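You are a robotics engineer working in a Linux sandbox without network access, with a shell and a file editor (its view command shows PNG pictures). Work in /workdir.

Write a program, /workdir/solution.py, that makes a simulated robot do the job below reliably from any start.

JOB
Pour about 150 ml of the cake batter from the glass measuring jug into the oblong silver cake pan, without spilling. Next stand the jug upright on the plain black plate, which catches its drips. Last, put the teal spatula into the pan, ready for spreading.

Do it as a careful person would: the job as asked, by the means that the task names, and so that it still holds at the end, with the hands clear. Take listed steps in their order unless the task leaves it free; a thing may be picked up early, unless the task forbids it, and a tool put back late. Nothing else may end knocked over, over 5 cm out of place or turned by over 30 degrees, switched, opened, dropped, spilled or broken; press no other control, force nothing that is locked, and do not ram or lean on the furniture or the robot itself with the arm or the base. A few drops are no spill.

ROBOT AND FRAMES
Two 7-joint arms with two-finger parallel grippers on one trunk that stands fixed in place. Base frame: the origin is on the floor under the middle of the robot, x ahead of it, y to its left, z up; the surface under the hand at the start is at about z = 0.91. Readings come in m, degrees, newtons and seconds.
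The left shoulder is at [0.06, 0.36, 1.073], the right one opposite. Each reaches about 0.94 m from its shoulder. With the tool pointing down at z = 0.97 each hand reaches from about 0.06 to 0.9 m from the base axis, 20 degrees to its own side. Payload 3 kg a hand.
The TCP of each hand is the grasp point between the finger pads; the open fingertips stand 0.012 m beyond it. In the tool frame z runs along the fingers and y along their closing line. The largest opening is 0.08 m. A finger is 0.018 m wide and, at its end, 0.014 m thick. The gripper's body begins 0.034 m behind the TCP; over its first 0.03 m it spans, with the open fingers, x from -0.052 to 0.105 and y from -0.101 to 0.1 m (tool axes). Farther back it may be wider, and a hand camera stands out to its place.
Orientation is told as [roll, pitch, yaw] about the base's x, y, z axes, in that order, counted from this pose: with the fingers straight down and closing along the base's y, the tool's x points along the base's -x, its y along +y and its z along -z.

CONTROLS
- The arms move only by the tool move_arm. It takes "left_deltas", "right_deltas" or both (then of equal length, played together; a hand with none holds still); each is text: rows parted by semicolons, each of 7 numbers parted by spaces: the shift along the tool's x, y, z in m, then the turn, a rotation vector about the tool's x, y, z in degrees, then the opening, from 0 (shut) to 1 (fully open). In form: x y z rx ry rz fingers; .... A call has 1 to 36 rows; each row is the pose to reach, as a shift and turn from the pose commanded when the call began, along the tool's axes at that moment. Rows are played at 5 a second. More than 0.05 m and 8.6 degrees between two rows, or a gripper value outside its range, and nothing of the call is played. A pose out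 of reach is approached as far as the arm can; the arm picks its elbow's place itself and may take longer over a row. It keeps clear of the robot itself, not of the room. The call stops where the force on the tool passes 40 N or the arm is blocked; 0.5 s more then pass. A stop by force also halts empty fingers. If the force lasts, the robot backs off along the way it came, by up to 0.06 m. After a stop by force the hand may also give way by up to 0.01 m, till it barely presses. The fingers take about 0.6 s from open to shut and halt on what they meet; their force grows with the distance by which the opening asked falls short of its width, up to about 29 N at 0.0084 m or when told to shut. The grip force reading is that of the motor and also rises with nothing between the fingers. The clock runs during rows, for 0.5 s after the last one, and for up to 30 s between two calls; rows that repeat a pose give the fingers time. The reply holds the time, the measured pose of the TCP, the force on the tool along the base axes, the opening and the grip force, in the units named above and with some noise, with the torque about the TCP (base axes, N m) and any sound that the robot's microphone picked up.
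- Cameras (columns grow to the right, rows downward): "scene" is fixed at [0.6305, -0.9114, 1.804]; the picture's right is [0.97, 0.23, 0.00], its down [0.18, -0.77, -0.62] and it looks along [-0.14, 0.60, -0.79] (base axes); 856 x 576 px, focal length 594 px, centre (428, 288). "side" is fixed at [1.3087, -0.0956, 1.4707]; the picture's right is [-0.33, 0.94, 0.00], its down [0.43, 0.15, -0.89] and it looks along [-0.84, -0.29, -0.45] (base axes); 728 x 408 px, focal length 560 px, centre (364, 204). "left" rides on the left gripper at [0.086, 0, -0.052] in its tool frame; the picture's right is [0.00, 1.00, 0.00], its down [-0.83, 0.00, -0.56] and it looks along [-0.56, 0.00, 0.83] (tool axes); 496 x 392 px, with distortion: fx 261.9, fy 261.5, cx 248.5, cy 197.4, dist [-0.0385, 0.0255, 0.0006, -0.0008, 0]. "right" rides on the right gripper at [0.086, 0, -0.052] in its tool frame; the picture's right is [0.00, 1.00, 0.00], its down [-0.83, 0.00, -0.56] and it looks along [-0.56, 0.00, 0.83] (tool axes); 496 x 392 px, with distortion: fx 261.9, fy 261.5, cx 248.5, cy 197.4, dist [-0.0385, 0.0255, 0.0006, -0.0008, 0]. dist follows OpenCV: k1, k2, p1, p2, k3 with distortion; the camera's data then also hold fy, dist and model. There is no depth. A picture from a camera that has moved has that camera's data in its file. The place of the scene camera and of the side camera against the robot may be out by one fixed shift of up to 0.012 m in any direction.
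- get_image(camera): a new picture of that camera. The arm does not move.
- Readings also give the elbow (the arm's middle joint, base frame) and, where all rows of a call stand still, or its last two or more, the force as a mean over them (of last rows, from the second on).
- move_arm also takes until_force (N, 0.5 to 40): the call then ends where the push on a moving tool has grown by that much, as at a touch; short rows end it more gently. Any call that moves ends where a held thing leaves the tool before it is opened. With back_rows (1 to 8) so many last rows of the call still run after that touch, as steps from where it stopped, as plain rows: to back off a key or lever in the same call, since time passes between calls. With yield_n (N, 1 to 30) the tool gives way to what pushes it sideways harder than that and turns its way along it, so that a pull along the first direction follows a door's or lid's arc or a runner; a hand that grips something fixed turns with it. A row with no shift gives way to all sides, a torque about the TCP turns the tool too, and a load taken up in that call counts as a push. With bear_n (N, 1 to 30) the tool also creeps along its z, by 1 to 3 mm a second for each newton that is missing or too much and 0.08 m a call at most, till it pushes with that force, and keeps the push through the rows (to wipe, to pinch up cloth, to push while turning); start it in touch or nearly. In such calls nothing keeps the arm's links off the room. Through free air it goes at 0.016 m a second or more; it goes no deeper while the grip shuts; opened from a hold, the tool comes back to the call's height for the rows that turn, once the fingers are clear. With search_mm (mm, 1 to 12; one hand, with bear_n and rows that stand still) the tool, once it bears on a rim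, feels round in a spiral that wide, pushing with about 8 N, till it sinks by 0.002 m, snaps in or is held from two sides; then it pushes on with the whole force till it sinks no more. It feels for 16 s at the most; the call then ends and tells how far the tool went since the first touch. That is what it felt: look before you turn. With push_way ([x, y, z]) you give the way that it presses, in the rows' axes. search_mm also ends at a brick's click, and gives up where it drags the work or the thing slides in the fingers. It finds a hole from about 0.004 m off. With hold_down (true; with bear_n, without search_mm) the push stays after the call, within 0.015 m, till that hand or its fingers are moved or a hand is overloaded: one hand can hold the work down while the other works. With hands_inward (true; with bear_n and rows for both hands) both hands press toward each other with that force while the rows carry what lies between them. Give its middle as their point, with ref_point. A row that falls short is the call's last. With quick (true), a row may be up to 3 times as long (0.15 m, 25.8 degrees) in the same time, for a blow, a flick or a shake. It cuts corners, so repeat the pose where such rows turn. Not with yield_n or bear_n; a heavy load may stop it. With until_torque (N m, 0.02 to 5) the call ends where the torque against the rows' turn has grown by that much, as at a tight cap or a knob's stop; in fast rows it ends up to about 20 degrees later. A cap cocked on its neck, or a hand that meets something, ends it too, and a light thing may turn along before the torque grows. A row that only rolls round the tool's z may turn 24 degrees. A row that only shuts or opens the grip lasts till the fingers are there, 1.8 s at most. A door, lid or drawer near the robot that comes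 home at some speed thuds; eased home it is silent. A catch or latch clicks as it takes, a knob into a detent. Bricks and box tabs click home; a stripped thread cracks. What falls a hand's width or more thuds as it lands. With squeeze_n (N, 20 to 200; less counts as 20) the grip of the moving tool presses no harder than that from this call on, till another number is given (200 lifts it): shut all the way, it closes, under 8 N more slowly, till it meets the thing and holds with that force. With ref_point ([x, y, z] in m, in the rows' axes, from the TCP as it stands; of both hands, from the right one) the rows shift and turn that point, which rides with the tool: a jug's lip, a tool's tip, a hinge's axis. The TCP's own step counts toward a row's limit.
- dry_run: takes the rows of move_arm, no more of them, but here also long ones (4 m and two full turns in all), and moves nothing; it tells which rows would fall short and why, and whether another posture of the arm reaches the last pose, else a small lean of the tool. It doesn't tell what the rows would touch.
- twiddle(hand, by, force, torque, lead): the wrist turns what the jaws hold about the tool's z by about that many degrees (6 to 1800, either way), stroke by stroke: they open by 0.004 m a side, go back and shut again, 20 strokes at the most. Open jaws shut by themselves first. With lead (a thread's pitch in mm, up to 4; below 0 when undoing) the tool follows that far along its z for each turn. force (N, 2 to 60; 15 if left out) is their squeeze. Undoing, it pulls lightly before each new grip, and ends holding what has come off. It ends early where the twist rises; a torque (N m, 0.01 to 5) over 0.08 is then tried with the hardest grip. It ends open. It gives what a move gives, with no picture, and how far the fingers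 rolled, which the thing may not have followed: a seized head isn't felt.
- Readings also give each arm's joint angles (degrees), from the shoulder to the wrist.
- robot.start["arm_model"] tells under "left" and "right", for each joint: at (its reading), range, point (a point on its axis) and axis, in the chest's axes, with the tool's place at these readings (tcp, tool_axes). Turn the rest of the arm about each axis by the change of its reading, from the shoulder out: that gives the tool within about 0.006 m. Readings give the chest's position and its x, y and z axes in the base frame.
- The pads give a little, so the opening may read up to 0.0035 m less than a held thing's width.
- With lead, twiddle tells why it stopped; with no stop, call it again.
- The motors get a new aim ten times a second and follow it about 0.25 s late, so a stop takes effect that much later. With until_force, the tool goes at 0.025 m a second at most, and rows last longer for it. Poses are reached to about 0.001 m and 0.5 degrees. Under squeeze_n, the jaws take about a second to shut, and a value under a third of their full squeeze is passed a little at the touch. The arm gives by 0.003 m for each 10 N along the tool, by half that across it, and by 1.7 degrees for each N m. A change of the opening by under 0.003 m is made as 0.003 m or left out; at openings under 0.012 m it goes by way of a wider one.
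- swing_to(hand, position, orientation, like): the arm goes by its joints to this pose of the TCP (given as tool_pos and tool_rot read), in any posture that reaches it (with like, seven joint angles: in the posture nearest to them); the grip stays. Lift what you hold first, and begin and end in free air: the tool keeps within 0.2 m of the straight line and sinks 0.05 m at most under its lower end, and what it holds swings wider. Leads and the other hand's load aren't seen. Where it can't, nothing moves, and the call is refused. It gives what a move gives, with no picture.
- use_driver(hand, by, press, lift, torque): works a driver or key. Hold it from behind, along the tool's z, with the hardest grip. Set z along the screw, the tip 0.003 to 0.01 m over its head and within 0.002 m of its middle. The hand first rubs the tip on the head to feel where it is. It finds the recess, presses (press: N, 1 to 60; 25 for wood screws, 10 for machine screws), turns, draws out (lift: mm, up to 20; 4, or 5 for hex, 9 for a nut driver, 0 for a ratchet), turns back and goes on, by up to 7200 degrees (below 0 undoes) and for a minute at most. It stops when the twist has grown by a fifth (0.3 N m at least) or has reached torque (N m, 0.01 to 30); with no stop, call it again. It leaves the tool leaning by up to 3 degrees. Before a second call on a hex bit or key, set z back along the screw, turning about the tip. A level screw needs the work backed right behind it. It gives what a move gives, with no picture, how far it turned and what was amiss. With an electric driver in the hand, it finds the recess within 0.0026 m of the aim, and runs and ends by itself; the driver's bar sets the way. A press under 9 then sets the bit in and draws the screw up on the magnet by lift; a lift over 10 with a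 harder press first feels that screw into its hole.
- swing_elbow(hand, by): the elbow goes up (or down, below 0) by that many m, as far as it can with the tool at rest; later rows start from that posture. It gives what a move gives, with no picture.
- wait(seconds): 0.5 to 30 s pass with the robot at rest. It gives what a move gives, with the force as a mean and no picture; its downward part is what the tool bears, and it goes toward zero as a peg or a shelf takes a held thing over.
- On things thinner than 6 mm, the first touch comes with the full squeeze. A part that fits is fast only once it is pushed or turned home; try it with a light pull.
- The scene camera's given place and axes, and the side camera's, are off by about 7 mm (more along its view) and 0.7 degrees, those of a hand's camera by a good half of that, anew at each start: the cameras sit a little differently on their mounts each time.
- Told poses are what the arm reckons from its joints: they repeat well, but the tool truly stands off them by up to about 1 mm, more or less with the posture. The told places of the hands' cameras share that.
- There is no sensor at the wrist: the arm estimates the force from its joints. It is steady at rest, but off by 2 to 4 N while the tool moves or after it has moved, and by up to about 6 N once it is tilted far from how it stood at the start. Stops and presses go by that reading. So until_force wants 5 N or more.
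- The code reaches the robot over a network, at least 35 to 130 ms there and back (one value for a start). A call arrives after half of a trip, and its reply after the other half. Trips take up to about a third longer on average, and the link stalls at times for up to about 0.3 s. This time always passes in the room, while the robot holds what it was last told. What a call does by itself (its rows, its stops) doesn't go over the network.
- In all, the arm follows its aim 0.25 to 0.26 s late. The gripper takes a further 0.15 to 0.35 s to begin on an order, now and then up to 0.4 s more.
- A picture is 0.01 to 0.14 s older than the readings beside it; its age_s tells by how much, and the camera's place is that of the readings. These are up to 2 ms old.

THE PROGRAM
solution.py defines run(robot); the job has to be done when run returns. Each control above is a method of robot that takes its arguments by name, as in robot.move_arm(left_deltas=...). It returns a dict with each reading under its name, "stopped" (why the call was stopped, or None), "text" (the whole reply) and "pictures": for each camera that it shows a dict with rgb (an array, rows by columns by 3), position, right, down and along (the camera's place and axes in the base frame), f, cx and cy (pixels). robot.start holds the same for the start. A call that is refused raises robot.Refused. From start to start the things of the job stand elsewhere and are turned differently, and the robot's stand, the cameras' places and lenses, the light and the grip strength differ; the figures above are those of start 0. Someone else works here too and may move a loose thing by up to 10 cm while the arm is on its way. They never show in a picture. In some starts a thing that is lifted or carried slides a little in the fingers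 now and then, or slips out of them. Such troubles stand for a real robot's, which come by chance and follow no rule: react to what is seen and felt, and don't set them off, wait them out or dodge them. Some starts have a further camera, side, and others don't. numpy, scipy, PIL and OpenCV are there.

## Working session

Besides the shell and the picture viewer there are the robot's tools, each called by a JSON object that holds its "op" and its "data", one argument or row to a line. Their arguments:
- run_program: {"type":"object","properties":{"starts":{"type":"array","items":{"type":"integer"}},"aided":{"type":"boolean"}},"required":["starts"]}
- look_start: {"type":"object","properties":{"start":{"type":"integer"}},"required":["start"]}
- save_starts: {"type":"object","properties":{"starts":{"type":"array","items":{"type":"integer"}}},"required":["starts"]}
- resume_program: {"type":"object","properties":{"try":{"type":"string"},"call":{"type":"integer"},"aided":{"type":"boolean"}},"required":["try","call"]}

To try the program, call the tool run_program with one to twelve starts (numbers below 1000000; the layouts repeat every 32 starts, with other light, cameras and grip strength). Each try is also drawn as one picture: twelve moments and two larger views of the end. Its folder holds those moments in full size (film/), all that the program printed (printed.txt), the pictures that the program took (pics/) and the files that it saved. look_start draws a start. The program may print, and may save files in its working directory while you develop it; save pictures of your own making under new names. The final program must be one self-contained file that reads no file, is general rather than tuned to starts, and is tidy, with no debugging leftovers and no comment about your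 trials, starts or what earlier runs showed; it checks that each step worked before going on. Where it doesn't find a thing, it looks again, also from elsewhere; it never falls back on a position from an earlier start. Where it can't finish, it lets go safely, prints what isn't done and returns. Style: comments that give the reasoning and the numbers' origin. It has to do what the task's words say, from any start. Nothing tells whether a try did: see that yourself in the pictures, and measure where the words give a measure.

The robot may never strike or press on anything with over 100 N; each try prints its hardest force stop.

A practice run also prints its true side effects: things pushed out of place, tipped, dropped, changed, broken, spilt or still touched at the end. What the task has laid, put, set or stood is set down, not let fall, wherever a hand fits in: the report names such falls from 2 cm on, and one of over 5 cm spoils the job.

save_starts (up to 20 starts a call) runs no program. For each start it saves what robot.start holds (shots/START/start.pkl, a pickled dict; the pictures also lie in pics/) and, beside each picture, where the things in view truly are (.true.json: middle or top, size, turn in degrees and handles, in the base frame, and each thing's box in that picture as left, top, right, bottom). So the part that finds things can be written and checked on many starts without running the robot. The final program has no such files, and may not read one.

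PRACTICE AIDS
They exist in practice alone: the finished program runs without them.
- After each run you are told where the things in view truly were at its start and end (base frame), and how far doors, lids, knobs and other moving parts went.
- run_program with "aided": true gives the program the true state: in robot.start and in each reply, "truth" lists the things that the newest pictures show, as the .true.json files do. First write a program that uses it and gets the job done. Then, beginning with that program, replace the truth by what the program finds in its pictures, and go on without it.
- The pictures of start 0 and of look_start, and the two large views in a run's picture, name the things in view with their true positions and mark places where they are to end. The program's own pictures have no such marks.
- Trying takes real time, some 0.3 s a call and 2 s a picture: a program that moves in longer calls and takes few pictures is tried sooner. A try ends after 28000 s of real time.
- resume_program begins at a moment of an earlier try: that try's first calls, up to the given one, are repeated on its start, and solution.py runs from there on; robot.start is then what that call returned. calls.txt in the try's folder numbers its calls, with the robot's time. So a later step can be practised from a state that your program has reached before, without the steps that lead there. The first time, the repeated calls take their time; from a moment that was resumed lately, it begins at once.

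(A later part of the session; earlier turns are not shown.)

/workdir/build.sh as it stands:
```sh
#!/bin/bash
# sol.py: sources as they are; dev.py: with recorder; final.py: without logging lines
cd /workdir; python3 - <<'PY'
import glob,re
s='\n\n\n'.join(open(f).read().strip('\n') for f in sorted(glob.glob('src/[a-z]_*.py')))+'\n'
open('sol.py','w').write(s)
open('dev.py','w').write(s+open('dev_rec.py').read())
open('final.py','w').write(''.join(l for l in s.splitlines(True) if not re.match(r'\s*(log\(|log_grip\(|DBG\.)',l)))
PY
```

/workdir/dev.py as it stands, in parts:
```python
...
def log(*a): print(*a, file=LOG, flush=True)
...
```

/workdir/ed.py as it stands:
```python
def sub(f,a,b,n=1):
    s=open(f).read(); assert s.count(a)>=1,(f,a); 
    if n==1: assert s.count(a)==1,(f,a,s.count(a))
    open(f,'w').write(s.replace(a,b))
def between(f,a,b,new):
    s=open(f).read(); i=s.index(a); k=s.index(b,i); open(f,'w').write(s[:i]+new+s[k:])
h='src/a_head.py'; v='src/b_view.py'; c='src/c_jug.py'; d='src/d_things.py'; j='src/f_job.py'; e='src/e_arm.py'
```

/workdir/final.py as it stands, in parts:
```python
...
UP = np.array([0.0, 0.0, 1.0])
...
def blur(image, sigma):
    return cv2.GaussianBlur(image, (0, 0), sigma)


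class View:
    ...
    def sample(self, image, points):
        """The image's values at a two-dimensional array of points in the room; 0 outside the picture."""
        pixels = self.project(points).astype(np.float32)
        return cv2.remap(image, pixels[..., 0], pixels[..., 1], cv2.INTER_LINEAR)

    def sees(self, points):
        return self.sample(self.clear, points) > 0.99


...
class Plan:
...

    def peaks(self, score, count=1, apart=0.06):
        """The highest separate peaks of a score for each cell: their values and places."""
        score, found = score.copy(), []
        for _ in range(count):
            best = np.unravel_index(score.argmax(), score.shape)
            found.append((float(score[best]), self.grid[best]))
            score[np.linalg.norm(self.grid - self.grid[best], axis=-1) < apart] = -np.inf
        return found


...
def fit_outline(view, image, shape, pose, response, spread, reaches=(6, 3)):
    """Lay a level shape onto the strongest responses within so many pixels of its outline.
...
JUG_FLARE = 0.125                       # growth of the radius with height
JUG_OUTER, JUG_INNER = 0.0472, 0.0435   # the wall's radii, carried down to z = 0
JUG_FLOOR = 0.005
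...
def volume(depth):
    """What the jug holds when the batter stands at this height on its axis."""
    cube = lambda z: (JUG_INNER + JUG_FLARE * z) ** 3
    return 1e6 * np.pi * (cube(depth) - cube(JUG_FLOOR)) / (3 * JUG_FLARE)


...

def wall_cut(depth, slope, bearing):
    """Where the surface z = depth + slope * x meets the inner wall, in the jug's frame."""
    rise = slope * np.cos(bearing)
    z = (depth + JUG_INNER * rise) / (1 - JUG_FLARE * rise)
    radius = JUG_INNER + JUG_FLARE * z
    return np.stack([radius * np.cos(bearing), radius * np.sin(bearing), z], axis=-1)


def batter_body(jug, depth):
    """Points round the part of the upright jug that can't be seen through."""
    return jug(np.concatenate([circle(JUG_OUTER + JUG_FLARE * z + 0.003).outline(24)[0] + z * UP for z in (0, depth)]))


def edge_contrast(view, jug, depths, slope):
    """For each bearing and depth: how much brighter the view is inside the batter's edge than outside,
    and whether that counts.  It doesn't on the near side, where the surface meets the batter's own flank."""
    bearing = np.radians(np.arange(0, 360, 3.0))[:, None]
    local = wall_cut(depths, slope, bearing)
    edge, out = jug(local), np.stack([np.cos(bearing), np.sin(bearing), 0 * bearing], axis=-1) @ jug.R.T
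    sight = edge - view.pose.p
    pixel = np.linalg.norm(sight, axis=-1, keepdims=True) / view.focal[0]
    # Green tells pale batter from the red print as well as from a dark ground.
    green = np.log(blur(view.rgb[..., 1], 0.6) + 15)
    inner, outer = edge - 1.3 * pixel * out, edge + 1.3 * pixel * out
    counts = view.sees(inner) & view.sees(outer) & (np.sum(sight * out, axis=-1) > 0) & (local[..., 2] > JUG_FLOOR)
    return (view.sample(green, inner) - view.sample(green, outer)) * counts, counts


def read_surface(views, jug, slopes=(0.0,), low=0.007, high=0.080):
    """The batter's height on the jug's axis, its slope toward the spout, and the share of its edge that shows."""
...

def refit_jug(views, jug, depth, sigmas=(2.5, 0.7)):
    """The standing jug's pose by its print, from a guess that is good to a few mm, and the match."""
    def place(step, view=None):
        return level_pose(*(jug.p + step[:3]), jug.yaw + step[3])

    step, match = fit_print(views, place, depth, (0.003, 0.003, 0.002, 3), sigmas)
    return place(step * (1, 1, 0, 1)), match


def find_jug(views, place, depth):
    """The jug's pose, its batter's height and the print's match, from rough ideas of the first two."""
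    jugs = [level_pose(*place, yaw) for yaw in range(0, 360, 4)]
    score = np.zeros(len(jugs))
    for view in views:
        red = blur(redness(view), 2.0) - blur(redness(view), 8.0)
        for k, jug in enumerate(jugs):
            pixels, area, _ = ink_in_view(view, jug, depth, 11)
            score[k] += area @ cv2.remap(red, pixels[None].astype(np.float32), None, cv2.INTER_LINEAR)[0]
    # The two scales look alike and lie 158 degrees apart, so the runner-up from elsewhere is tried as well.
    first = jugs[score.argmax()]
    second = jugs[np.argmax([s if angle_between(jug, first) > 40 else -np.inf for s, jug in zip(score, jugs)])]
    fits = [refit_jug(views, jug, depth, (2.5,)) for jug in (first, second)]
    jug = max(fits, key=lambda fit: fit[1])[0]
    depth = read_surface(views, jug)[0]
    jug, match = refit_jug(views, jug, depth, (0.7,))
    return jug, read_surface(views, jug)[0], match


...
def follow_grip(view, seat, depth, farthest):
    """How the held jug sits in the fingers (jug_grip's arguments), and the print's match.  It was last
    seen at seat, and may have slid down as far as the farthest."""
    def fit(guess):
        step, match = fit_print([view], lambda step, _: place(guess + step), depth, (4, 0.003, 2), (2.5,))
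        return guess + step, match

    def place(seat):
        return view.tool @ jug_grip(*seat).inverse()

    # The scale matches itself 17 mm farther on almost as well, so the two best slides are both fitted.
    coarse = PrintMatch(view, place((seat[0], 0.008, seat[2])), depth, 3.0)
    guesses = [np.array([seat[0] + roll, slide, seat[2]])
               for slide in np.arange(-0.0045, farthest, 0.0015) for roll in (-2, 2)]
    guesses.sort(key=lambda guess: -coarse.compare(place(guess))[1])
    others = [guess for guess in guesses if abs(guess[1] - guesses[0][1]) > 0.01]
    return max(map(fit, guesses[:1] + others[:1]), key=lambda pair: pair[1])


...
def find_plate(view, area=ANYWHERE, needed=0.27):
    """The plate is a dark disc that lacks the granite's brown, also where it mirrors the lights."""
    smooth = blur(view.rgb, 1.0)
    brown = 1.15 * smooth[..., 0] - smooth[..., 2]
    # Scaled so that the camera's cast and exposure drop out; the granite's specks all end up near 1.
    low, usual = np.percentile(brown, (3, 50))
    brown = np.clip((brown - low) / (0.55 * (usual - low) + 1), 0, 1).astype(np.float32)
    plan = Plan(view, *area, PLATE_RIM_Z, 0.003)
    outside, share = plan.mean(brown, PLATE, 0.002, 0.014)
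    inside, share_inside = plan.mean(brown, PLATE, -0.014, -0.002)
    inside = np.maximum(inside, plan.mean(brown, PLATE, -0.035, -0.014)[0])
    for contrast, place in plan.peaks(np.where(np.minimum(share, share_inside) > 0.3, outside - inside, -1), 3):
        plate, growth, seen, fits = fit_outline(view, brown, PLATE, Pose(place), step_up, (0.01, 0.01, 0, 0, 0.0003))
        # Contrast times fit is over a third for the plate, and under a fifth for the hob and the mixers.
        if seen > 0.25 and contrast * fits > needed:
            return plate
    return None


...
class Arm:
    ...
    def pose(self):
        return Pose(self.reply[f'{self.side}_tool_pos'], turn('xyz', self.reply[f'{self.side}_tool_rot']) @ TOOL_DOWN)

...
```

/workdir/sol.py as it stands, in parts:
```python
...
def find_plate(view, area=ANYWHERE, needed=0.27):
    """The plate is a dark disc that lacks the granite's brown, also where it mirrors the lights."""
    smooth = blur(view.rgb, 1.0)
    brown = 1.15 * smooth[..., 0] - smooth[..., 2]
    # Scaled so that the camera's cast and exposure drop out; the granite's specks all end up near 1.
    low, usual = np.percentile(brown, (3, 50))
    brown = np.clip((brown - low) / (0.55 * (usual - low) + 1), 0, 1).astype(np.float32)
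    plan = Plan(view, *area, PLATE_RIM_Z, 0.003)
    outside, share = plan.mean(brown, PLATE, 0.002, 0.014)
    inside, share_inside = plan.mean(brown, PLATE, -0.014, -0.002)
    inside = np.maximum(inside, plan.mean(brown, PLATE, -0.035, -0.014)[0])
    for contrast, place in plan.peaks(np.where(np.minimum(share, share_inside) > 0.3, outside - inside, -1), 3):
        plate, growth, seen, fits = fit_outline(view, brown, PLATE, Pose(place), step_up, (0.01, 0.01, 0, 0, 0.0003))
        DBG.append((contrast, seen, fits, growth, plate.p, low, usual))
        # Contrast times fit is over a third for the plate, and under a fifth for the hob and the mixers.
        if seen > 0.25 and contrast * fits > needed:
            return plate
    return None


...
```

```bash
cd /workdir; python3 - <<'E'
from ed import *
sub(c,"np.arange(-0.0045, farthest, 0.0015)","np.arange(-0.006, farthest, 0.0015)")
between(c,"def wall_cut","def batter_body","")
between(c,"def edge_contrast","def refit_jug",'''def read_depth(views, jug):
    """The batter's height in the standing jug: where its surface meets the far wall with a step in brightness.
    The near side doesn't count, as the surface meets the batter's own flank there."""
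    depths, bearing = np.arange(0.007, 0.08, 0.0002), np.radians(np.arange(0, 360, 3.0))[:, None]
    out = np.stack([np.cos(bearing), np.sin(bearing), 0 * bearing], axis=-1)
    edge = jug.p + (JUG_INNER + JUG_FLARE * depths)[:, None] * out + depths[:, None] * UP
    steps, counted = 0.0, 20.0      # the head start keeps a few stray points from winning
    for view in views:
        sight = edge - view.pose.p
        beside = 1.3 * out * np.linalg.norm(sight, axis=-1, keepdims=True) / view.focal[0]      # 1.3 pixels
        counts = view.sees(edge - beside) & view.sees(edge + beside) & (np.sum(sight * out, axis=-1) > 0)
        # Green tells pale batter from the red print as well as from a dark ground.
        green = np.log(blur(view.rgb[..., 1], 0.6) + 15)
        step = view.sample(green, edge - beside) - view.sample(green, edge + beside)
        steps, counted = steps + (np.tanh(step / 0.25) * counts).sum(axis=0), counted + counts.sum(axis=0)
    return depths[blur((steps / counted)[None], 1.5).argmax()]


''')
sub(c,"    depth = read_surface(views, jug)[0]\n","    depth = read_depth(views, jug)\n")
sub(c,"return jug, read_surface(views, jug)[0], match","return jug, read_depth(views, jug), match")
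sub(c,'''    cube = lambda z: (JUG_INNER + JUG_FLARE * z) ** 3
    return 1e6 * np.pi * (cube(depth) - cube(JUG_FLOOR)) / (3 * JUG_FLARE)''','''    top, floor = JUG_INNER + JUG_FLARE * depth, JUG_INNER + JUG_FLARE * JUG_FLOOR
    return 1e6 * np.pi * (top ** 3 - floor ** 3) / (3 * JUG_FLARE)''')
sub(c,"stands at this height on its axis.","stands at this height.")
sub(v,"def peaks(self, score, count=1, apart=0.06):","def peaks(self, score, count=1, spacing=0.06):")
sub(v,"axis=-1) < apart] = -np.inf","axis=-1) < spacing] = -np.inf")
sub(d,"plate, growth, seen, fits = fit_outline(view, brown","plate, _, seen, fits = fit_outline(view, brown")
sub(d,"DBG.append((contrast, seen, fits, growth, plate.p, low, usual))","DBG.append((contrast, seen, fits, 0, plate.p, low, usual))")
E
./build.sh; sed -n '/^# -* the job/,$p' final.py; awk 'length>120 {print FILENAME": "FNR": "length}' final.py
```

```text
# ---------------------------------------------------------------- the job

SHOULDER = np.array([0.06, -0.36, 1.073])       # the right one, from the task
LEFT_REST = tool_pose((0.40, 0.22, 1.30))       # out of the right arm's way
LEFT_YAWS = (-35, -50, -25, -35)                # from there it sees the pan past the right hand
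# Spots to look over the counter from 0.5 m, and the hand's yaw for each.  Together they cover its reach.
OVERVIEWS = [((0.64, -0.33), 0), ((0.88, -0.44), 0), ((0.70, -0.20), -25), ((0.55, -0.42), 0), ((0.60, -0.05), 20)]
# The outline of the gripper's body, in tool axes: a bar along the closing line, and the camera.
HAND = np.array([(x, y, 0) for x in (-0.04, 0.04) for y in np.linspace(-0.1, 0.1, 9)] + [(0.105, 0, 0)])

# The jug is wider than the fingers open, and it swings in a grip on its handle.  So its wall is pinched,
# as near the handle as the fingers fit, where it stays on top while the jug is tipped.
PINCH_BEARING = 34.0
SLIDE_LIMIT = 0.010                 # a third of the wall that is between the fingers
WIDTHS = {'jug': (0.002, 0.012), 'spatula': (0.007, 0.032)}     # about the 4 mm wall and the 14 mm handle
CARRY_Z = PAN_RIM_Z + 0.045         # of the jug's foot
POUR_SPOT = np.array([-0.055, 0.0, PUDDLE_Z])   # in the pan's frame; the puddle stays 20 mm off the walls
POUR_HEADING = -110.0               # of the spout: toward the robot's right, where the wrist can tip farthest
READY_TILT = 35.0                   # nothing runs yet; a half-full jug begins to pour at about 50 degrees

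BALANCE_X = 0.025                   # on the spatula; gripped elsewhere, it swings down in the fingers
SPATULA_CARRY_Z = PAN_RIM_Z + 0.065 # it clears the rim even if it slides 10 mm and tips 15 degrees
SPATULA_SLANT = 23.0                # at this angle it lies flat on the pan's floor of 0.304 by 0.202 m


def pouring(spot, tilt):
    """The jug's pose with its lip over the spot and its lowest point 25 mm above the pan's rim."""
    R = turn('z', POUR_HEADING) @ turn('y', tilt)
    foot = R @ ((JUG_OUTER, 0, 0) - JUG_LIP)
    return Pose(np.r_[spot[:2], PAN_RIM_Z + 0.025 - min(foot[2], 0)] - R @ JUG_LIP, R)


def wrist_strain(tool):
    return abs(tool_yaw(tool) - MID_YAW)


def hand_fits(tool, pan):
    """Whether the hand comes down to this pose 5 mm clear of the pan's rim and the foot of its wall."""
    rim, outward = PAN_RIM.outline(200)
    x, y, z = (tool.inverse() @ pan)(np.r_[rim, rim - 0.017 * outward - PAN_DEPTH * UP]).T
    bar, camera = (abs(x) < 0.045) & (abs(y) < 0.105), (abs(x - 0.07) < 0.04) & (abs(y) < 0.03)
    fingers = (abs(x) < 0.018) & (abs(y) < 0.04)
    return not np.any(((bar | camera) & (z < -0.029)) | (fingers & (z < 0.022)))


class Job:
    def __init__(self, robot):
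        self.robot, self.right, self.left = robot, Arm(robot, 'right'), Arm(robot, 'left')
        self.overviews = list(OVERVIEWS)
        self.pan = self.plate = self.jug = None         # where they were last seen or left
        self.depth = 0.04                               # of the batter in the jug; a first guess
        self.puddle, self.radius = POUR_SPOT, 0.0       # of the batter in the pan, in the pan's frame
        self.load = self.grip = self.home = None        # what is held, the tool's pose on it, where it stood
        self.pinch = self.blocked_bearing = self.fallen = None
        self.spot, self.tilt = None, 0.0                # where the jug's lip is kept over, and its tilt

    def search(self, name, find):
        """Look over the counter from one place after another, till the thing shows."""
        self.right.opening = 0.0
        for spot, yaw in self.overviews:
            found = find(self.right.look(np.r_[spot, COUNTER_Z], 0.5, yaw))
            if found is not None:
                return found
        raise Trouble(f'the {name} is nowhere to be seen')

    def confirm_pan(self, view):
        """The pan as the left camera sees it, if it still stands where it was.  Else its new place is noted."""
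        view.hide(self.right.pose(np.r_[HAND - (0, 0, 0.034), HAND - (0, 0, 0.12)]))
        pan = find_pan(view, self.pan)
        # This camera isn't calibrated, and errs by up to about 11 mm.
        if pan is None or (apart(pan, self.pan) < 0.015 and angle_between(pan, self.pan) < 4):
            return pan
        self.pan = level_pose(*pan.p[:2], PAN_RIM_Z, pan.yaw)
        self.left.move(LEFT_REST)
        return None

    # ---- holding things

    @property
    def held(self):
        return self.right.pose @ self.grip.inverse()

    def close_on(self, name):
        self.right.set_fingers(0.0)
        if not WIDTHS[name][0] < self.right.width < WIDTHS[name][1]:
            raise Trouble(f'the fingers did not close on the {name}')

    def feel_hold(self):
        if self.right.width < WIDTHS[self.load][0]:
            self.fallen, self.load = self.load, None
            raise Trouble(f'the {self.fallen} has slipped out of the fingers')

    def carry(self, goal, speed=0.14, rate=36.0, slide_limit=np.inf):
        """Take what is held to the goal, in legs of about 3 s with a check of the hold after each."""
        for _ in range(8):
            path = self.right.path(goal @ self.grip, speed, rate, self.grip.inverse().p)
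            leg = path if len(path) < 22 else path[:15]
            stopped = self.right.play(leg)
            self.feel_hold()
            if self.load == 'jug' and self.held.tilt < 12:
                bearing, slide, twist = self.pinch.follow(self.right.picture(), self.depth)
                self.grip = jug_grip(bearing, slide, twist)
                if slide > slide_limit:
                    raise Trouble('the jug has slid too far in the fingers')
            if self.right.is_at(path[-1]):
                return
            # The robot also stops when the held thing merely slides; that is no reason to give up.
            if not self.right.is_at(leg[-1]) and 'held' not in str(stopped):
                break
        raise Trouble(f'the {self.load} did not get there ({stopped or "out of reach"})')

    def let_go(self, opening):
        """Open the fingers and draw them straight out."""
        self.right.set_fingers(opening)
        self.load = None
        self.right.play(self.right.path(self.right.pose @ Pose((0, 0, -0.06)), speed=0.08))

    def set_down(self, goal, too_high=np.inf, beyond=0.02):
        """Lower what is held till it rests, or till it is that far beyond the goal, and let it go."""
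        if self.right.touch_down(goal @ self.grip, 0.004, beyond) > too_high:
            raise Trouble(f'something is under the {self.load}')
        if self.load == 'jug':
            self.jug = level_pose(*self.held.p[:2], goal.p[2], self.held.yaw)
        self.let_go(0.04 if self.load == 'jug' else 0.03)

    # ---- taking the jug

    def measure_jug(self):
        """Find the jug from afar, then measure it in four close views, which also calibrate the camera."""
        batter = self.search('jug', lambda view: find_batter(view, self.pan, self.depth))
        self.right.opening = OPEN
        views = [self.right.look(batter.p + 0.02 * UP, 0.28, yaw, pitch)
                 for yaw, pitch in ((45, 0), (0, 25), (-20, -15), (-75, -5))]
        mount, misfit = calibrate_mount(views, batter.p)
        if misfit < 0.001:
            self.right.mount = mount
        for view in views:
            view.correct(self.right.mount)
        ground = PLATE_WELL_Z if apart(batter, self.plate) < 0.06 else COUNTER_Z
        jug, depth, match = find_jug(views, (*batter.p[:2], ground), self.depth)
        if match < PRINT_SHOWS:
            raise Trouble('the jug is not where it seemed to be')
        self.jug, self.depth = jug, depth
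        return jug

    def take_jug(self):
        jug = self.measure_jug()

        def drawback(bearing):
            # Toward the pan nothing stands as high as the hand.  The wrist's range and an earlier touch weigh more.
            tool = jug @ jug_grip(bearing)
            spread = np.linalg.norm((tool(HAND) - self.pan.p)[:, :2], axis=1).max()
            return spread + 2 * (wrist_strain(tool) > 150) + (bearing == self.blocked_bearing)

        bearing = min(-PINCH_BEARING, PINCH_BEARING, key=drawback)
        tool = jug @ jug_grip(bearing)
        above = tool @ Pose((0, 0, -0.07))
        self.right.opening = 0.04
        self.right.move(above.shifted(0.04 * UP))
        self.right.move(above)
        seen, match = refit_jug([self.right.picture()], jug, self.depth)
        if match < PRINT_SHOWS or apart(seen, jug) > 0.007:
            raise Trouble('the jug was moved')
        if self.right.play(self.right.path(tool, speed=0.025), until_force=10) or not self.right.is_at(tool):
            self.blocked_bearing = bearing
            raise Trouble('the way to the jug is not free')
        self.close_on('jug')
        self.pinch = Pinch(self.right.picture(), bearing, self.depth)
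        if self.pinch.match < 0.2 or abs(self.pinch.error[0]) > 7:
            self.blocked_bearing = bearing
            raise Trouble('the jug does not sit in the fingers as it should')
        self.load, self.grip, self.home = 'jug', jug_grip(bearing), jug
        self.carry(jug.shifted(0.015 * UP), speed=0.03, slide_limit=SLIDE_LIMIT)
        self.carry(level_pose(*jug.p[:2], CARRY_Z, jug.yaw), speed=0.08, slide_limit=SLIDE_LIMIT)

    # ---- pouring

    def over_pan(self):
        """The upright jug's pose before and after the pour: its spout is over the pan, where drips belong."""
        return level_pose(*(self.pan.p[:2] + (-0.1, -0.03)), CARRY_Z, POUR_HEADING)

    def tip(self, tilt, rate):
        """Tip the jug about its lip."""
        tilts = np.linspace(self.tilt, tilt, int(abs(tilt - self.tilt) / rate / ROW_TIME) + 2)[1:]
        stopped = self.right.play([pouring(self.spot, t) @ self.grip for t in tilts])
        self.tilt = self.held.tilt if stopped else tilt
        self.feel_hold()

    def see_puddle(self, view, pan):
        """Bring the puddle's measure up to date.  Gives whether it shows."""
        middle, radius, share = measure_puddle(view, pan(self.puddle), self.radius)
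        shows = share > 0.6 and radius > 0.008
        if shows:
            self.puddle, self.radius = pan.inverse()(middle), radius
        return shows

    def let_run(self, pan, blind_tilt):
        """Tip on till the wanted amount is as good as in the pan, or the puddle can't be followed."""
        self.tip(45, 10)
        times, amounts, unseen = [], [], 0
        while self.tilt < 110 and len(times) < 100:
            unseen = 0 if self.see_puddle(self.left.picture(), pan) else unseen + 1
            times, amounts = times + [self.right.reply['time']], amounts + [puddle_ml(self.radius)]
            flow = (amounts[-1] - amounts[-3:][0]) / max(times[-1] - times[-3:][0], 0.5)
            # About a second's flow and 2.5 ml still arrive while the jug is tipped back.
            if amounts[-1] + flow + 2.5 > WANTED_ML or (unseen > 1 and (self.radius or self.tilt > blind_tilt)):
                break
            # The flow (ml/s) is eased off toward the end.  0.4 degrees a step make up for the sinking level.
            wanted = np.clip((WANTED_ML - amounts[-1]) / 5, 2.5, 10)
            self.tip(self.tilt + np.clip(0.4 + 0.3 * (wanted - flow), -2, 2), 12)
        self.tip(READY_TILT, 30)
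        self.robot.wait(seconds=1)

    def pour(self):
        """The right hand tips the jug while the left hand's camera measures the puddle that grows in the pan."""
        self.left.move(LEFT_REST)
        self.pan = self.search('pan', find_pan)
        self.plate = self.search('plate', find_plate)
        self.take_jug()
        total = volume(self.depth) + puddle_ml(self.radius)
        self.carry(self.over_pan(), slide_limit=SLIDE_LIMIT)
        for rounds, yaw in enumerate(LEFT_YAWS):
            self.spot = self.pan(self.puddle)
            self.carry(pouring(self.spot, READY_TILT), rate=25)
            self.tilt = READY_TILT
            view = self.left.look(self.spot, 0.40, yaw, -6)
            pan = self.confirm_pan(view)
            if pan is None:
                continue
            self.see_puddle(view, pan)
            if puddle_ml(self.radius) < ENOUGH_ML:
                self.let_run(pan, 64 + 4 * rounds)
            shows = self.see_puddle(self.left.picture(), pan)
            self.depth = batter_depth(total - puddle_ml(self.radius))
            if shows and puddle_ml(self.radius) > ENOUGH_ML:
                print(f'Poured {puddle_ml(self.radius):.0f} ml.')
                self.left.move(LEFT_REST)
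                self.right_jug()
                return
        raise Trouble(f'only {puddle_ml(self.radius):.0f} ml show in the pan')

    def right_jug(self):
        self.carry(self.over_pan())
        self.tilt = 0.0

    # ---- standing the jug on the plate

    def by_plate(self, offset):
        """The jug's pose at an offset (away from the shoulder, sideways, up) from the plate's middle.  The
        plate can lie at the very end of the arm's reach, so the jug is held from the shoulder's side."""
        frame = level_pose(*self.plate.p[:2], PLATE_WELL_Z, heading(self.plate.p - SHOULDER))
        return frame @ level_pose(*offset, 180 - heading(self.grip.p))

    def plate_behind(self, view, jug, needed=0.27):
        view.hide(batter_body(jug, self.depth))
        plate = find_plate(view, (jug.p, 0.3), needed)
        return plate

    def aim_at_plate(self):
        """Look at the plate past the jug, then bring the jug close over it.  Gives where it is to stand."""
        for height in (CARRY_Z - PLATE_WELL_Z, 0.2):
            self.carry(self.by_plate((-0.08, -0.015, height)))
            plate = self.plate_behind(self.right.picture(), self.held)
            if plate is not None:
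                break
        else:
            raise Trouble('the plate is not where it was')
        self.plate = plate
        # Out of reach, the jug may stand 18 mm short and still on the flat of the plate, and go in leaning.
        for short, lean in ((0, 0), (0.006, 0), (0.012, 0), (0.012, 1.5), (0.014, 3), (0.016, 5), (0.018, 8)):
            goal = self.by_plate((-short, 0, JUG_OUTER * np.sin(np.radians(lean))))
            sideways = turn('z', heading(plate.p - SHOULDER))[:, 1]
            goal = Pose(goal.p, Rotation.from_rotvec(-lean * sideways, degrees=True).as_matrix() @ goal.R)
            if self.right.reaches(goal.shifted(0.04 * UP) @ self.grip):
                break
        self.carry(goal.shifted(0.03 * UP))
        return goal

    def jug_is_on_plate(self):
        self.right.opening = OPEN
        for yaw, pitch in ((0, 20), (-30, -10), (25, 0)):
            view = self.right.look(self.jug.p + 0.04 * UP, 0.3, yaw, pitch)
            jug, match = refit_jug([view], self.jug, self.depth)
            plate = self.plate_behind(view, jug, 0.2)
            if match > PRINT_SHOWS and plate is not None and apart(jug, plate) < 0.03:
                return True
        return False

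    def stand_jug(self):
        if self.load is None:
            self.plate = self.search('plate', lambda view: self.plate_behind(view, self.jug))
            self.take_jug()
        goal = self.aim_at_plate()
        # From here the jug hides most of the plate, but enough shows to tell whether it has been moved.
        plate = self.plate_behind(self.right.picture(), self.held, 0.2)
        if plate is None or apart(plate, self.plate) > 0.02:
            goal = self.aim_at_plate()
        self.set_down(goal, too_high=0.008)
        self.right.move(self.right.pose.shifted((-0.05, 0, 0.05)))
        if not self.jug_is_on_plate():
            raise Trouble('the jug does not stand on the plate')

    # ---- the spatula

    def measure_spatula(self):
        """Its pose, and the tool's axes on it.  After a fall it may lean on the pan, so it is seen from two sides."""
        rough = self.search('spatula', find_spatula)
        # The camera goes on the blade's side, unless the wrist can't turn so.
        axes = min(turn('z', 180) @ TOOL_DOWN, TOOL_DOWN, key=lambda R: wrist_strain(rough @ Pose(R=R)) > 150)
        self.right.opening = 0.03
        views = [self.right.look(rough((BALANCE_X, side, 0)), 0.28, tool_yaw(rough @ Pose(R=axes)), 28)
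                 for side in (-0.06, 0.06)]
        fits = [find_spatula(view, rough.p[2]) for view in views]
        spatula = place_spatula(views, fits) if all(fits) else None
        if spatula is None or not -0.01 < spatula(SPATULA_ENDS)[:, 2].min() - COUNTER_Z < 0.09:
            raise Trouble('the spatula is not where it seemed to be')
        if spatula.p[2] < COUNTER_Z + 0.015:
            spatula = level_pose(*spatula.p[:2], COUNTER_Z + SPATULA_Z, spatula.yaw)
        return spatula, axes

    def grip_spatula(self):
        """Close the fingers on the handle, as near its balance point as the pan leaves room for the hand."""
        spatula, axes = self.measure_spatula()
        # A lean of 7 degrees lifts one end of the hand over the rim, should the spatula lie off-centre in the pan.
        for miss, lean in sorted(product(np.arange(-16, 4) / 100, (0, -7, 7)), key=lambda c: abs(c[0]) + abs(c[1]) / 500):
            # At this height the fingertips, 12 mm beyond the TCP, stand on what it lies on.
            grip = Pose((BALANCE_X + miss, 0, 0.012 - SPATULA_Z), axes)
            tool = spatula @ grip @ Pose(R=turn('x', lean))
            if hand_fits(tool, self.pan):
                break
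        else:
            raise Trouble('there is no room for the hand beside the pan')
        self.right.move(tool @ Pose((0, 0, -0.1)))
        self.right.move(tool @ Pose((0, 0, -0.05)))
        seen = refit_spatula(self.right.picture(), spatula)
        # From the handle's side the fingers hide the blade, and the check is left to their closing.
        if axes[0, 0] > 0 and (seen is None or apart(seen, spatula) > 0.007):
            raise Trouble('the spatula was moved')
        self.right.move(tool @ Pose((0, 0, -0.015)), speed=0.06)
        self.right.touch_down(tool, 0.002, beyond=0.006)
        self.close_on('spatula')
        self.load, self.grip = 'spatula', grip
        self.home = self.held

    def take_spatula(self):
        self.grip_spatula()
        miss = self.grip.p[0] - BALANCE_X
        if abs(miss) > 0.015 and self.home.p[2] < COUNTER_Z + 0.02:
            # Draw it clear of the pan along its length, and take it anew.
            clear = self.home @ Pose((miss + 0.015 * np.sign(miss), 0, 0))
            self.carry(clear.shifted(0.003 * UP), speed=0.04)
            self.set_down(clear)
            self.right.move(self.right.pose.shifted(0.08 * UP))
            self.grip_spatula()

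    def in_pan(self):
        """The spatula's pose on the pan's floor: its blade in the batter, the hand midway between the long walls."""
        poses = [level_pose(0, 0, SPATULA_Z + 0.002 - PAN_DEPTH, 180 + slant) for slant in (-SPATULA_SLANT, SPATULA_SLANT)]
        poses = [self.pan @ pose.shifted((0.003, -pose(self.grip.p)[1], 0)) for pose in poses]
        return min(poses, key=lambda pose: abs(tool_yaw(pose @ self.grip) - self.right.yaw) + 360 * (wrist_strain(pose @ self.grip) > 150))

    def spatula_is_in_pan(self, yaw):
        self.right.opening = OPEN
        view = self.right.look(self.pan.p, 0.4, yaw)
        pan = find_pan(view, self.pan) or self.search('pan', find_pan)
        self.pan = level_pose(*pan.p[:2], PAN_RIM_Z, pan.yaw)
        spatula = find_spatula(view)
        return spatula is not None and PAN_RIM.distance((pan.inverse() @ spatula)(SPATULA_ENDS)).max() < 0

    def lay_spatula(self):
        # If it has fallen into the pan, it is taken up once more and laid properly.
        fallen, self.fallen = self.fallen, None
        if self.spatula_is_in_pan(0) and fallen != 'spatula':
            return
        self.take_spatula()
        # The blade fills the right camera's picture, so the left one makes sure of the pan.
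        for yaw in LEFT_YAWS:
            self.left.aim(self.pan.p, 0.46, yaw - 15, -6)
            goal = self.in_pan()
            for over in (self.held, goal):
                self.carry(level_pose(*over.p[:2], SPATULA_CARRY_Z, over.yaw), speed=0.16, rate=40)
            if self.confirm_pan(self.left.picture()):
                break
        else:
            raise Trouble('the pan is not where it was')
        self.carry(goal.shifted(0.025 * UP), speed=0.1)
        # It is let go on the batter's surface, so that the fingertips stay clean.
        self.set_down(goal.shifted(PUDDLE_DEPTH * UP), too_high=0.012, beyond=0)
        self.left.move(LEFT_REST)
        self.right.move(self.right.pose.shifted(0.08 * UP))
        if not (self.spatula_is_in_pan(0) or self.spatula_is_in_pan(-25)):
            raise Trouble('the spatula does not lie in the pan')

    # ---- when something goes wrong

    def put_back(self):
        """Take what is held back to where it stood."""
        if self.tilt:
            self.right_jug()
        height = self.held.p[2] if apart(self.held, self.home) < 0.02 else max(self.held.p[2], CARRY_Z)
        self.carry(level_pose(*self.held.p[:2], height, self.held.yaw), speed=0.08)
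        self.carry(level_pose(*self.home.p[:2], height, self.home.yaw))
        self.carry(self.home.shifted(0.015 * UP), speed=0.08)
        self.set_down(self.home)

    def recover(self):
        """Leave the right hand empty, open and well above everything."""
        self.left.play(self.left.path(LEFT_REST))
        if self.load is None and self.right.pose.p[2] < 1.1:
            self.let_go(0.04)
        elif self.load is not None:
            try:
                self.put_back()
            except (Trouble, self.robot.Refused):
                if self.load is not None:
                    self.set_down(level_pose(*self.held.p[:2], COUNTER_Z, self.held.yaw))
        self.tilt = 0.0
        self.right.play(self.right.path(self.right.pose.shifted(np.clip(1.2 - self.right.pose.p[2], 0, 0.15) * UP)))
        self.overviews.append(self.overviews.pop(0))

    def attempt(self, step):
        """Give the step six tries, each with a fresh look from another place."""
        for _ in range(6):
            try:
                step()
                return True
            except (Trouble, self.robot.Refused) as trouble:
                print(f'Trouble: {trouble}.')
                self.recover()
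        return False


def run(robot):
    job = Job(robot)
    steps = [('pouring the batter', job.pour), ('standing the jug on the plate', job.stand_jug),
             ('putting the spatula into the pan', job.lay_spatula)]
    while steps and job.attempt(steps[0][1]):
        steps.pop(0)
    print(f'Not done: {"; ".join(name for name, _ in steps)}.' if steps else 'All done.')
final.py: 1169: 122
final.py: 1202: 123
final.py: 1204: 139
```

```bash
cd /workdir && ls && cat build.sh ed.py && wc -l src/* && cat src/a_head.py src/b_view.py
```

```text
T.npy
__pycache__
base_exp.py
build.sh
cams3.pkl
dev.py
dev_drop.py
dev_grip.py
dev_rec.py
dev_sp.py
dev_truth.py
e1.py
e10.py
e11.py
e2.py
e3.py
e4.py
e5.py
e6.py
e7.py
e8.py
e9.py
ed.py
ev.py
f1.py
f2.py
final.py
final_025.py
g1.py
g2.py
g3.py
g4.py
g5.py
h1.py
h2.py
lib_dev.py
m1.py
m2.py
m3.py
m4.py
m5.py
o1.txt
o2.txt
pics
q1.py
q10.py
q11.py
q12.py
q13.py
q2.py
q3.py
q4.py
q5.py
q6.py
q7.py
q8.py
q9.py
runs
sets.pkl
shots
show.sh
sol.py
solution.py
src
src_old19
src_old23
start0
t1.py
t10.py
t11.py
t12.py
t13.py
t14.py
t15.py
t2.py
t3.py
t4.py
t5.py
t6.py
t7.py
t8.py
t9.py
v1.py
v2.py
v3.py
viz.py
#!/bin/bash
# sol.py: sources as they are; dev.py: with recorder; final.py: without logging lines
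cd /workdir; python3 - <<'PY'
import glob,re
s='\n\n\n'.join(open(f).read().strip('\n') for f in sorted(glob.glob('src/[a-z]_*.py')))+'\n'
open('sol.py','w').write(s)
open('dev.py','w').write(s+open('dev_rec.py').read())
open('final.py','w').write(''.join(l for l in s.splitlines(True) if not re.match(r'\s*(log\(|log_grip\(|DBG\.)',l)))
PY
def sub(f,a,b,n=1):
    s=open(f).read(); assert s.count(a)>=1,(f,a); 
    if n==1: assert s.count(a)==1,(f,a,s.count(a))
    open(f,'w').write(s.replace(a,b))
def between(f,a,b,new):
    s=open(f).read(); i=s.index(a); k=s.index(b,i); open(f,'w').write(s[:i]+new+s[k:])
h='src/a_head.py'; v='src/b_view.py'; c='src/c_jug.py'; d='src/d_things.py'; j='src/f_job.py'; e='src/e_arm.py'
   83 src/a_head.py
  227 src/b_view.py
  228 src/c_jug.py
  190 src/d_things.py
  118 src/e_arm.py
  456 src/f_job.py
 1302 total
"""Pour 150 ml of batter into the cake pan, stand the jug on the black plate, lay the spatula in the pan.

The right hand does the work, and its camera the measuring.  Lengths are in m, angles in degrees
and volumes in ml.  The things' shapes were measured in pictures; their places are always looked up.
"""
from itertools import product

import cv2
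import numpy as np
from scipy.optimize import least_squares
from scipy.spatial.transform import Rotation

WANTED_ML = 150.0
ENOUGH_ML = 138.0                           # a second pour adds about 10 ml at the least
COUNTER_Z = 0.91                            # from the task
UP = np.array([0.0, 0.0, 1.0])
TOOL_DOWN = np.diag([-1.0, 1.0, -1.0])      # the tool's axes at orientation [0, 0, 0]
CAMERA_AT = np.array([0.086, 0.0, -0.052])  # the hand camera's place and line of sight, in tool axes
CAMERA_ALONG = np.array([-0.562, 0.0, 0.827])


class Trouble(Exception):
    """A step can't be finished."""


# ---------------------------------------------------------------- geometry

def turn(axis, degrees):
    return Rotation.from_euler(axis, degrees, degrees=True).as_matrix()


def heading(vector):
    return np.degrees(np.arctan2(vector[1], vector[0]))


def wrap(angle, middle=0.0):
    return (angle - middle + 180) % 360 - 180 + middle


class Pose:
    """A place p and axes R.  Poses chain with @ and carry points when called."""

    def __init__(self, p=(0, 0, 0), R=np.eye(3)):
        self.p, self.R = np.array(p, float), np.array(R, float)

    def __matmul__(self, other):
        return Pose(self(other.p), self.R @ other.R)

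    def __call__(self, points):
        return np.asarray(points, float) @ self.R.T + self.p

    def inverse(self):
        return Pose(-self.R.T @ self.p, self.R.T)

    def shifted(self, by):
        return Pose(self.p + by, self.R)

    def nudged(self, step):
        """Shifted by step[:3] and turned by the rotation vector step[3:] (radians), in its own axes."""
        return self @ Pose(step[:3], Rotation.from_rotvec(step[3:6]).as_matrix())

    @property
    def yaw(self):
        return heading(self.R[:, 0])

    @property
    def tilt(self):
        return np.degrees(np.arccos(min(1.0, self.R[2, 2])))


def level_pose(x, y, z, yaw):
    return Pose((x, y, z), turn('z', yaw))


def angle_between(a, b):
    return np.degrees(Rotation.from_matrix(a.R.T @ b.R).magnitude())


def apart(a, b):
    """The distance of two poses, seen from above."""
    return np.linalg.norm((a.p - b.p)[:2])


# ---------------------------------------------------------------- pictures

def blur(image, sigma):
    return cv2.GaussianBlur(image, (0, 0), sigma)


class View:
    """One picture with its camera.  A hand camera's view also knows the tool's pose and the opening."""

    def __init__(self, picture, opening=None, mount=np.zeros(6)):
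        self.rgb = picture['rgb'].astype(np.float32)
        self.grey = self.rgb.mean(axis=2)
        # Red parts batter, steel and granite best from the black plate; its logarithm takes out the exposure.
        self.light = np.log(blur(self.rgb[..., 0], 0.7) + 15)
        self.edges = blur(np.tanh(np.hypot(*np.gradient(self.light)) / 0.08), 0.8)
        self.focal = np.array([picture['f'], picture.get('fy', picture['f'])])
        self.centre = np.array([picture['cx'], picture['cy']])
        self.dist = np.array(picture.get('dist', np.zeros(5)), float)
        u, _, vt = np.linalg.svd(np.array([picture[k] for k in ('right', 'down', 'along')], float).T)
        self.told = Pose(picture['position'], u @ vt)
        self.correct(mount)
        self.clear = np.ones_like(self.grey)
        if opening is not None:
            axes = np.array([[0, 1, 0], np.cross(CAMERA_ALONG, [0, 1, 0]), CAMERA_ALONG]).T
            self.tool = self.told @ Pose(CAMERA_AT, axes).inverse()
            self.mask_fingers(opening)

    def correct(self, mount):
        self.pose = self.told.nudged(mount)

    def mask_fingers(self, opening):
        """Pad and shank as boxes (x, y from the pad's face, z), 3 mm larger than they are."""
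        for side in (-1, 1):
            for half, outer, top, tip in ((0.012, 0.018, -0.010, 0.016), (0.014, 0.031, -0.040, -0.004)):
                corners = [(x, side * (opening / 2 + y), z)
                           for x in (-half, half) for y in (-0.004, outer) for z in (top, tip)]
                self.hide(self.tool(corners))

    def hide(self, corners):
        """Leave out of the picture what the body with these corners covers."""
        cv2.fillConvexPoly(self.clear, cv2.convexHull(self.project(corners).astype(np.int32)), 0)

    def project(self, points):
        q = (points - self.pose.p) @ self.pose.R
        depth = np.maximum(q[..., 2], 0.01)
        x, y = np.clip(q[..., 0] / depth, -2, 2), np.clip(q[..., 1] / depth, -2, 2)
        k1, k2, p1, p2, k3 = self.dist
        r2 = x * x + y * y
        radial = 1 + r2 * (k1 + r2 * (k2 + r2 * k3))
        bent = np.stack([x * radial + 2 * p1 * x * y + p2 * (r2 + 2 * x * x),
                         y * radial + 2 * p2 * x * y + p1 * (r2 + 2 * y * y)], axis=-1)
        return bent * self.focal + self.centre

    def on_plane(self, pixels, z):
        """Where the pixels' rays meet the level plane at height z."""
        flat = ((pixels - self.centre) / self.focal).reshape(-1, 1, 2)
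        flat = cv2.undistortPoints(flat, np.eye(3), self.dist).reshape(-1, 2)
        rays = np.c_[flat, np.ones(len(flat))] @ self.pose.R.T
        return self.pose.p + rays * ((z - self.pose.p[2]) / rays[:, 2:])

    def sample(self, image, points):
        """The image's values at a two-dimensional array of points in the room; 0 outside the picture."""
        pixels = self.project(points).astype(np.float32)
        return cv2.remap(image, pixels[..., 0], pixels[..., 1], cv2.INTER_LINEAR)

    def sees(self, points):
        return self.sample(self.clear, points) > 0.99


def plan_grid(middle, half, z, step):
    """Points of a level square.  Sampling a view there gives a plan: rows along x, columns along y."""
    ticks = np.arange(-half, half, step)
    x, y = np.meshgrid(middle[0] + ticks, middle[1] + ticks, indexing='ij')
    return np.stack([x, y, np.full_like(x, z)], axis=-1)


def calibrate_mount(views, middle):
    """The hand camera's offset on its mount, and the median misfit.

    The camera sits several mm off its told place, too much for a finger that goes into a jug.  The
    offset is the one with which the granite's specks fall on the same spots in all views.
    """
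    grid = plan_grid(middle, 0.2, COUNTER_Z, 0.001)
    sift, found = cv2.SIFT_create(1200), []
    for view in views:
        plan = np.clip(view.sample(view.grey, grid) * 1.5, 0, 255).astype(np.uint8)
        seen = cv2.erode(view.sees(grid).astype(np.uint8), np.ones((9, 9), np.uint8))
        keys, words = sift.detectAndCompute(plan, seen)
        if len(keys) > 20:
            spots = grid[0, 0] + 0.001 * np.array([(key.pt[1], key.pt[0], 0) for key in keys])
            found.append((view, spots, words, view.project(spots)))
    pairs = []
    for i, (a, spots_a, words_a, pixels_a) in enumerate(found):
        for b, spots_b, words_b, pixels_b in found[:i]:
            same = np.array([(m.queryIdx, m.trainIdx) for m, n in cv2.BFMatcher().knnMatch(words_a, words_b, k=2)
                             if m.distance < 0.7 * n.distance
                             and np.linalg.norm(spots_a[m.queryIdx] - spots_b[m.trainIdx]) < 0.025])
            if len(same) > 10:
                pairs.append((a, pixels_a[same[:, 0]], b, pixels_b[same[:, 1]]))
    if len(pairs) < 3:
        return None, np.inf

    def misfit(mount):
        for view in views:
            view.correct(mount)
        gaps = [(a.on_plane(pa, COUNTER_Z) - b.on_plane(pb, COUNTER_Z))[:, :2].ravel() for a, pa, b, pb in pairs]
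        return np.concatenate(gaps + [0.1 * mount])

    fit = least_squares(misfit, np.zeros(6), loss='cauchy', f_scale=0.0005, x_scale=0.001)
    return fit.x, np.median(np.abs(misfit(fit.x)))


def peak(values):
    """Index of each row's largest value, between samples by a parabola, and that value."""
    rows, k = np.arange(len(values)), np.clip(values.argmax(axis=1), 1, values.shape[1] - 2)
    before, top, after = values[rows, k - 1], values[rows, k], values[rows, k + 1]
    return k + np.clip((after - before) / np.maximum(2 * (2 * top - before - after), 1e-9), -1, 1), top


class Shape:
    """A rectangle with round corners, or a circle, about the origin."""

    def __init__(self, half_x, half_y, corner):
        self.core, self.corner = np.array([half_x, half_y]) - corner, corner

    def distance(self, points):
        """From the outline; below 0 inside it."""
        q = np.abs(points[..., :2]) - self.core
        return np.linalg.norm(np.maximum(q, 0), axis=-1) + np.minimum(q.max(axis=-1), 0) - self.corner

    def outline(self, count):
        """Evenly spaced points on the outline, and their outward normals."""
        bearing = np.radians(np.arange(0.5, 361))
        normals = np.c_[np.cos(bearing), np.sin(bearing), 0 * bearing]
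        points = self.corner * normals + np.sign(normals) * np.r_[self.core, 0]
        length = np.r_[0, np.cumsum(np.linalg.norm(np.diff(points, axis=0), axis=1))]
        wanted = np.arange(count) * length[-1] / count
        return [np.array([np.interp(wanted, length, c) for c in part.T]).T for part in (points, normals)]


def circle(radius):
    return Shape(radius, radius, radius)


class Plan:
    """A view redrawn from straight above, true to scale for things at height z."""

    def __init__(self, view, middle, half, z, step):
        self.view, self.step = view, step
        self.grid = plan_grid(middle, half, z, step)
        self.seen = view.sees(self.grid).astype(np.float32)

    def mean(self, image, shape, inner, outer, yaw=0.0):
        """For the shape set down on each cell: the image's mean over the band from inner to outer beside
        its outline, and the share of that band that is in sight."""
        cells = int((np.linalg.norm(shape.core) + shape.corner + max(outer, 0)) / self.step) + 1
        points = plan_grid((0.5 * self.step,) * 2, (cells + 0.5) * self.step, 0, self.step)
        distance = shape.distance(points @ turn('z', yaw))
        band = np.clip(np.minimum(distance - inner, outer - distance) / self.step + 0.5, 0, 1).astype(np.float32)
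        total, share = (cv2.filter2D(layer, -1, band / band.sum(), borderType=cv2.BORDER_CONSTANT)
                        for layer in (self.view.sample(image, self.grid) * self.seen, self.seen))
        return total / np.maximum(share, 0.05), share

    def peaks(self, score, count=1, spacing=0.06):
        """The highest separate peaks of a score for each cell: their values and places."""
        score, found = score.copy(), []
        for _ in range(count):
            best = np.unravel_index(score.argmax(), score.shape)
            found.append((float(score[best]), self.grid[best]))
            score[np.linalg.norm(self.grid - self.grid[best], axis=-1) < spacing] = -np.inf
        return found


def falling(profiles):
    """Where the picture gets darker on the way out."""
    return -np.gradient(profiles, axis=1)


def step_up(profiles):
    """Where the picture first gets brighter on the way out."""
    return np.gradient(np.maximum.accumulate(profiles, axis=1), axis=1)


def ridge(profiles):
    """Where a bright line crosses; the samples are half a pixel apart."""
    return profiles - np.maximum(np.roll(profiles, 4, axis=1), np.roll(profiles, -4, axis=1))


def fit_outline(view, image, shape, pose, response, spread, reaches=(6, 3)):
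    """Lay a level shape onto the strongest responses within so many pixels of its outline.

    spread tells how far x, y, z, yaw (radians) and the shape's size may be off; 0 holds one fixed.  Gives
    the pose, the growth in size, the share of the outline in sight and the share of that which fits.
    """
    spread, x = np.array(spread, float), np.zeros(5)
    points, normals = shape.outline(120)

    def placed(x):
        step = x * spread
        return pose.shifted(step[:3]) @ Pose(R=turn('z', np.degrees(step[3]))), step[4]

    for reach in reaches:
        here, growth = placed(x)
        edge, out = here(points + growth * normals), normals @ here.R.T
        along = np.cross(UP, out)
        # On a slanted view a step along the normal moves across the outline by this many pixels a metre.
        u, v = [(view.project(edge + 0.001 * way) - view.project(edge)) / 0.001 for way in (out, along)]
        scale = np.abs(u[:, 0] * v[:, 1] - u[:, 1] * v[:, 0]) / (np.linalg.norm(v, axis=1) + 1e-6)
        # The shapes are true to about 1.5 mm, so close views are read no finer than that.
        scale = np.clip(scale, 1e-6, 1 / 0.0015)
        offsets = np.arange(-reach - 2, reach + 2.1, 0.5) / scale[:, None]
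        probes = edge[:, None] + offsets[..., None] * out[:, None]
        seen = view.sees(probes).all(axis=1)
        if seen.sum() < 20:
            return pose, 0.0, 0.0, 0.0
        profiles = sum(view.sample(image, probes + side * (along / scale[:, None])[:, None]) for side in (-1, 0, 1))
        k, strength = peak(response(profiles / 3)[seen, 4:-4])
        pixels = view.project(edge[seen] + ((0.5 * k - reach) / scale[seen])[:, None] * out[seen])

        def misfit(x):
            here, growth = placed(x)
            gaps = (shape.distance(here.inverse()(view.on_plane(pixels, here.p[2]))) - growth) * scale[seen]
            return np.r_[gaps * (strength > 0), 0.3 * x]

        for softness in (reach / 3, 0.5):
            x = least_squares(misfit, x, loss='cauchy', f_scale=softness, max_nfev=15).x
    return (*placed(x), seen.mean(), np.mean((np.abs(misfit(x)[:-5]) < 1) & (strength > 0.01)))
```

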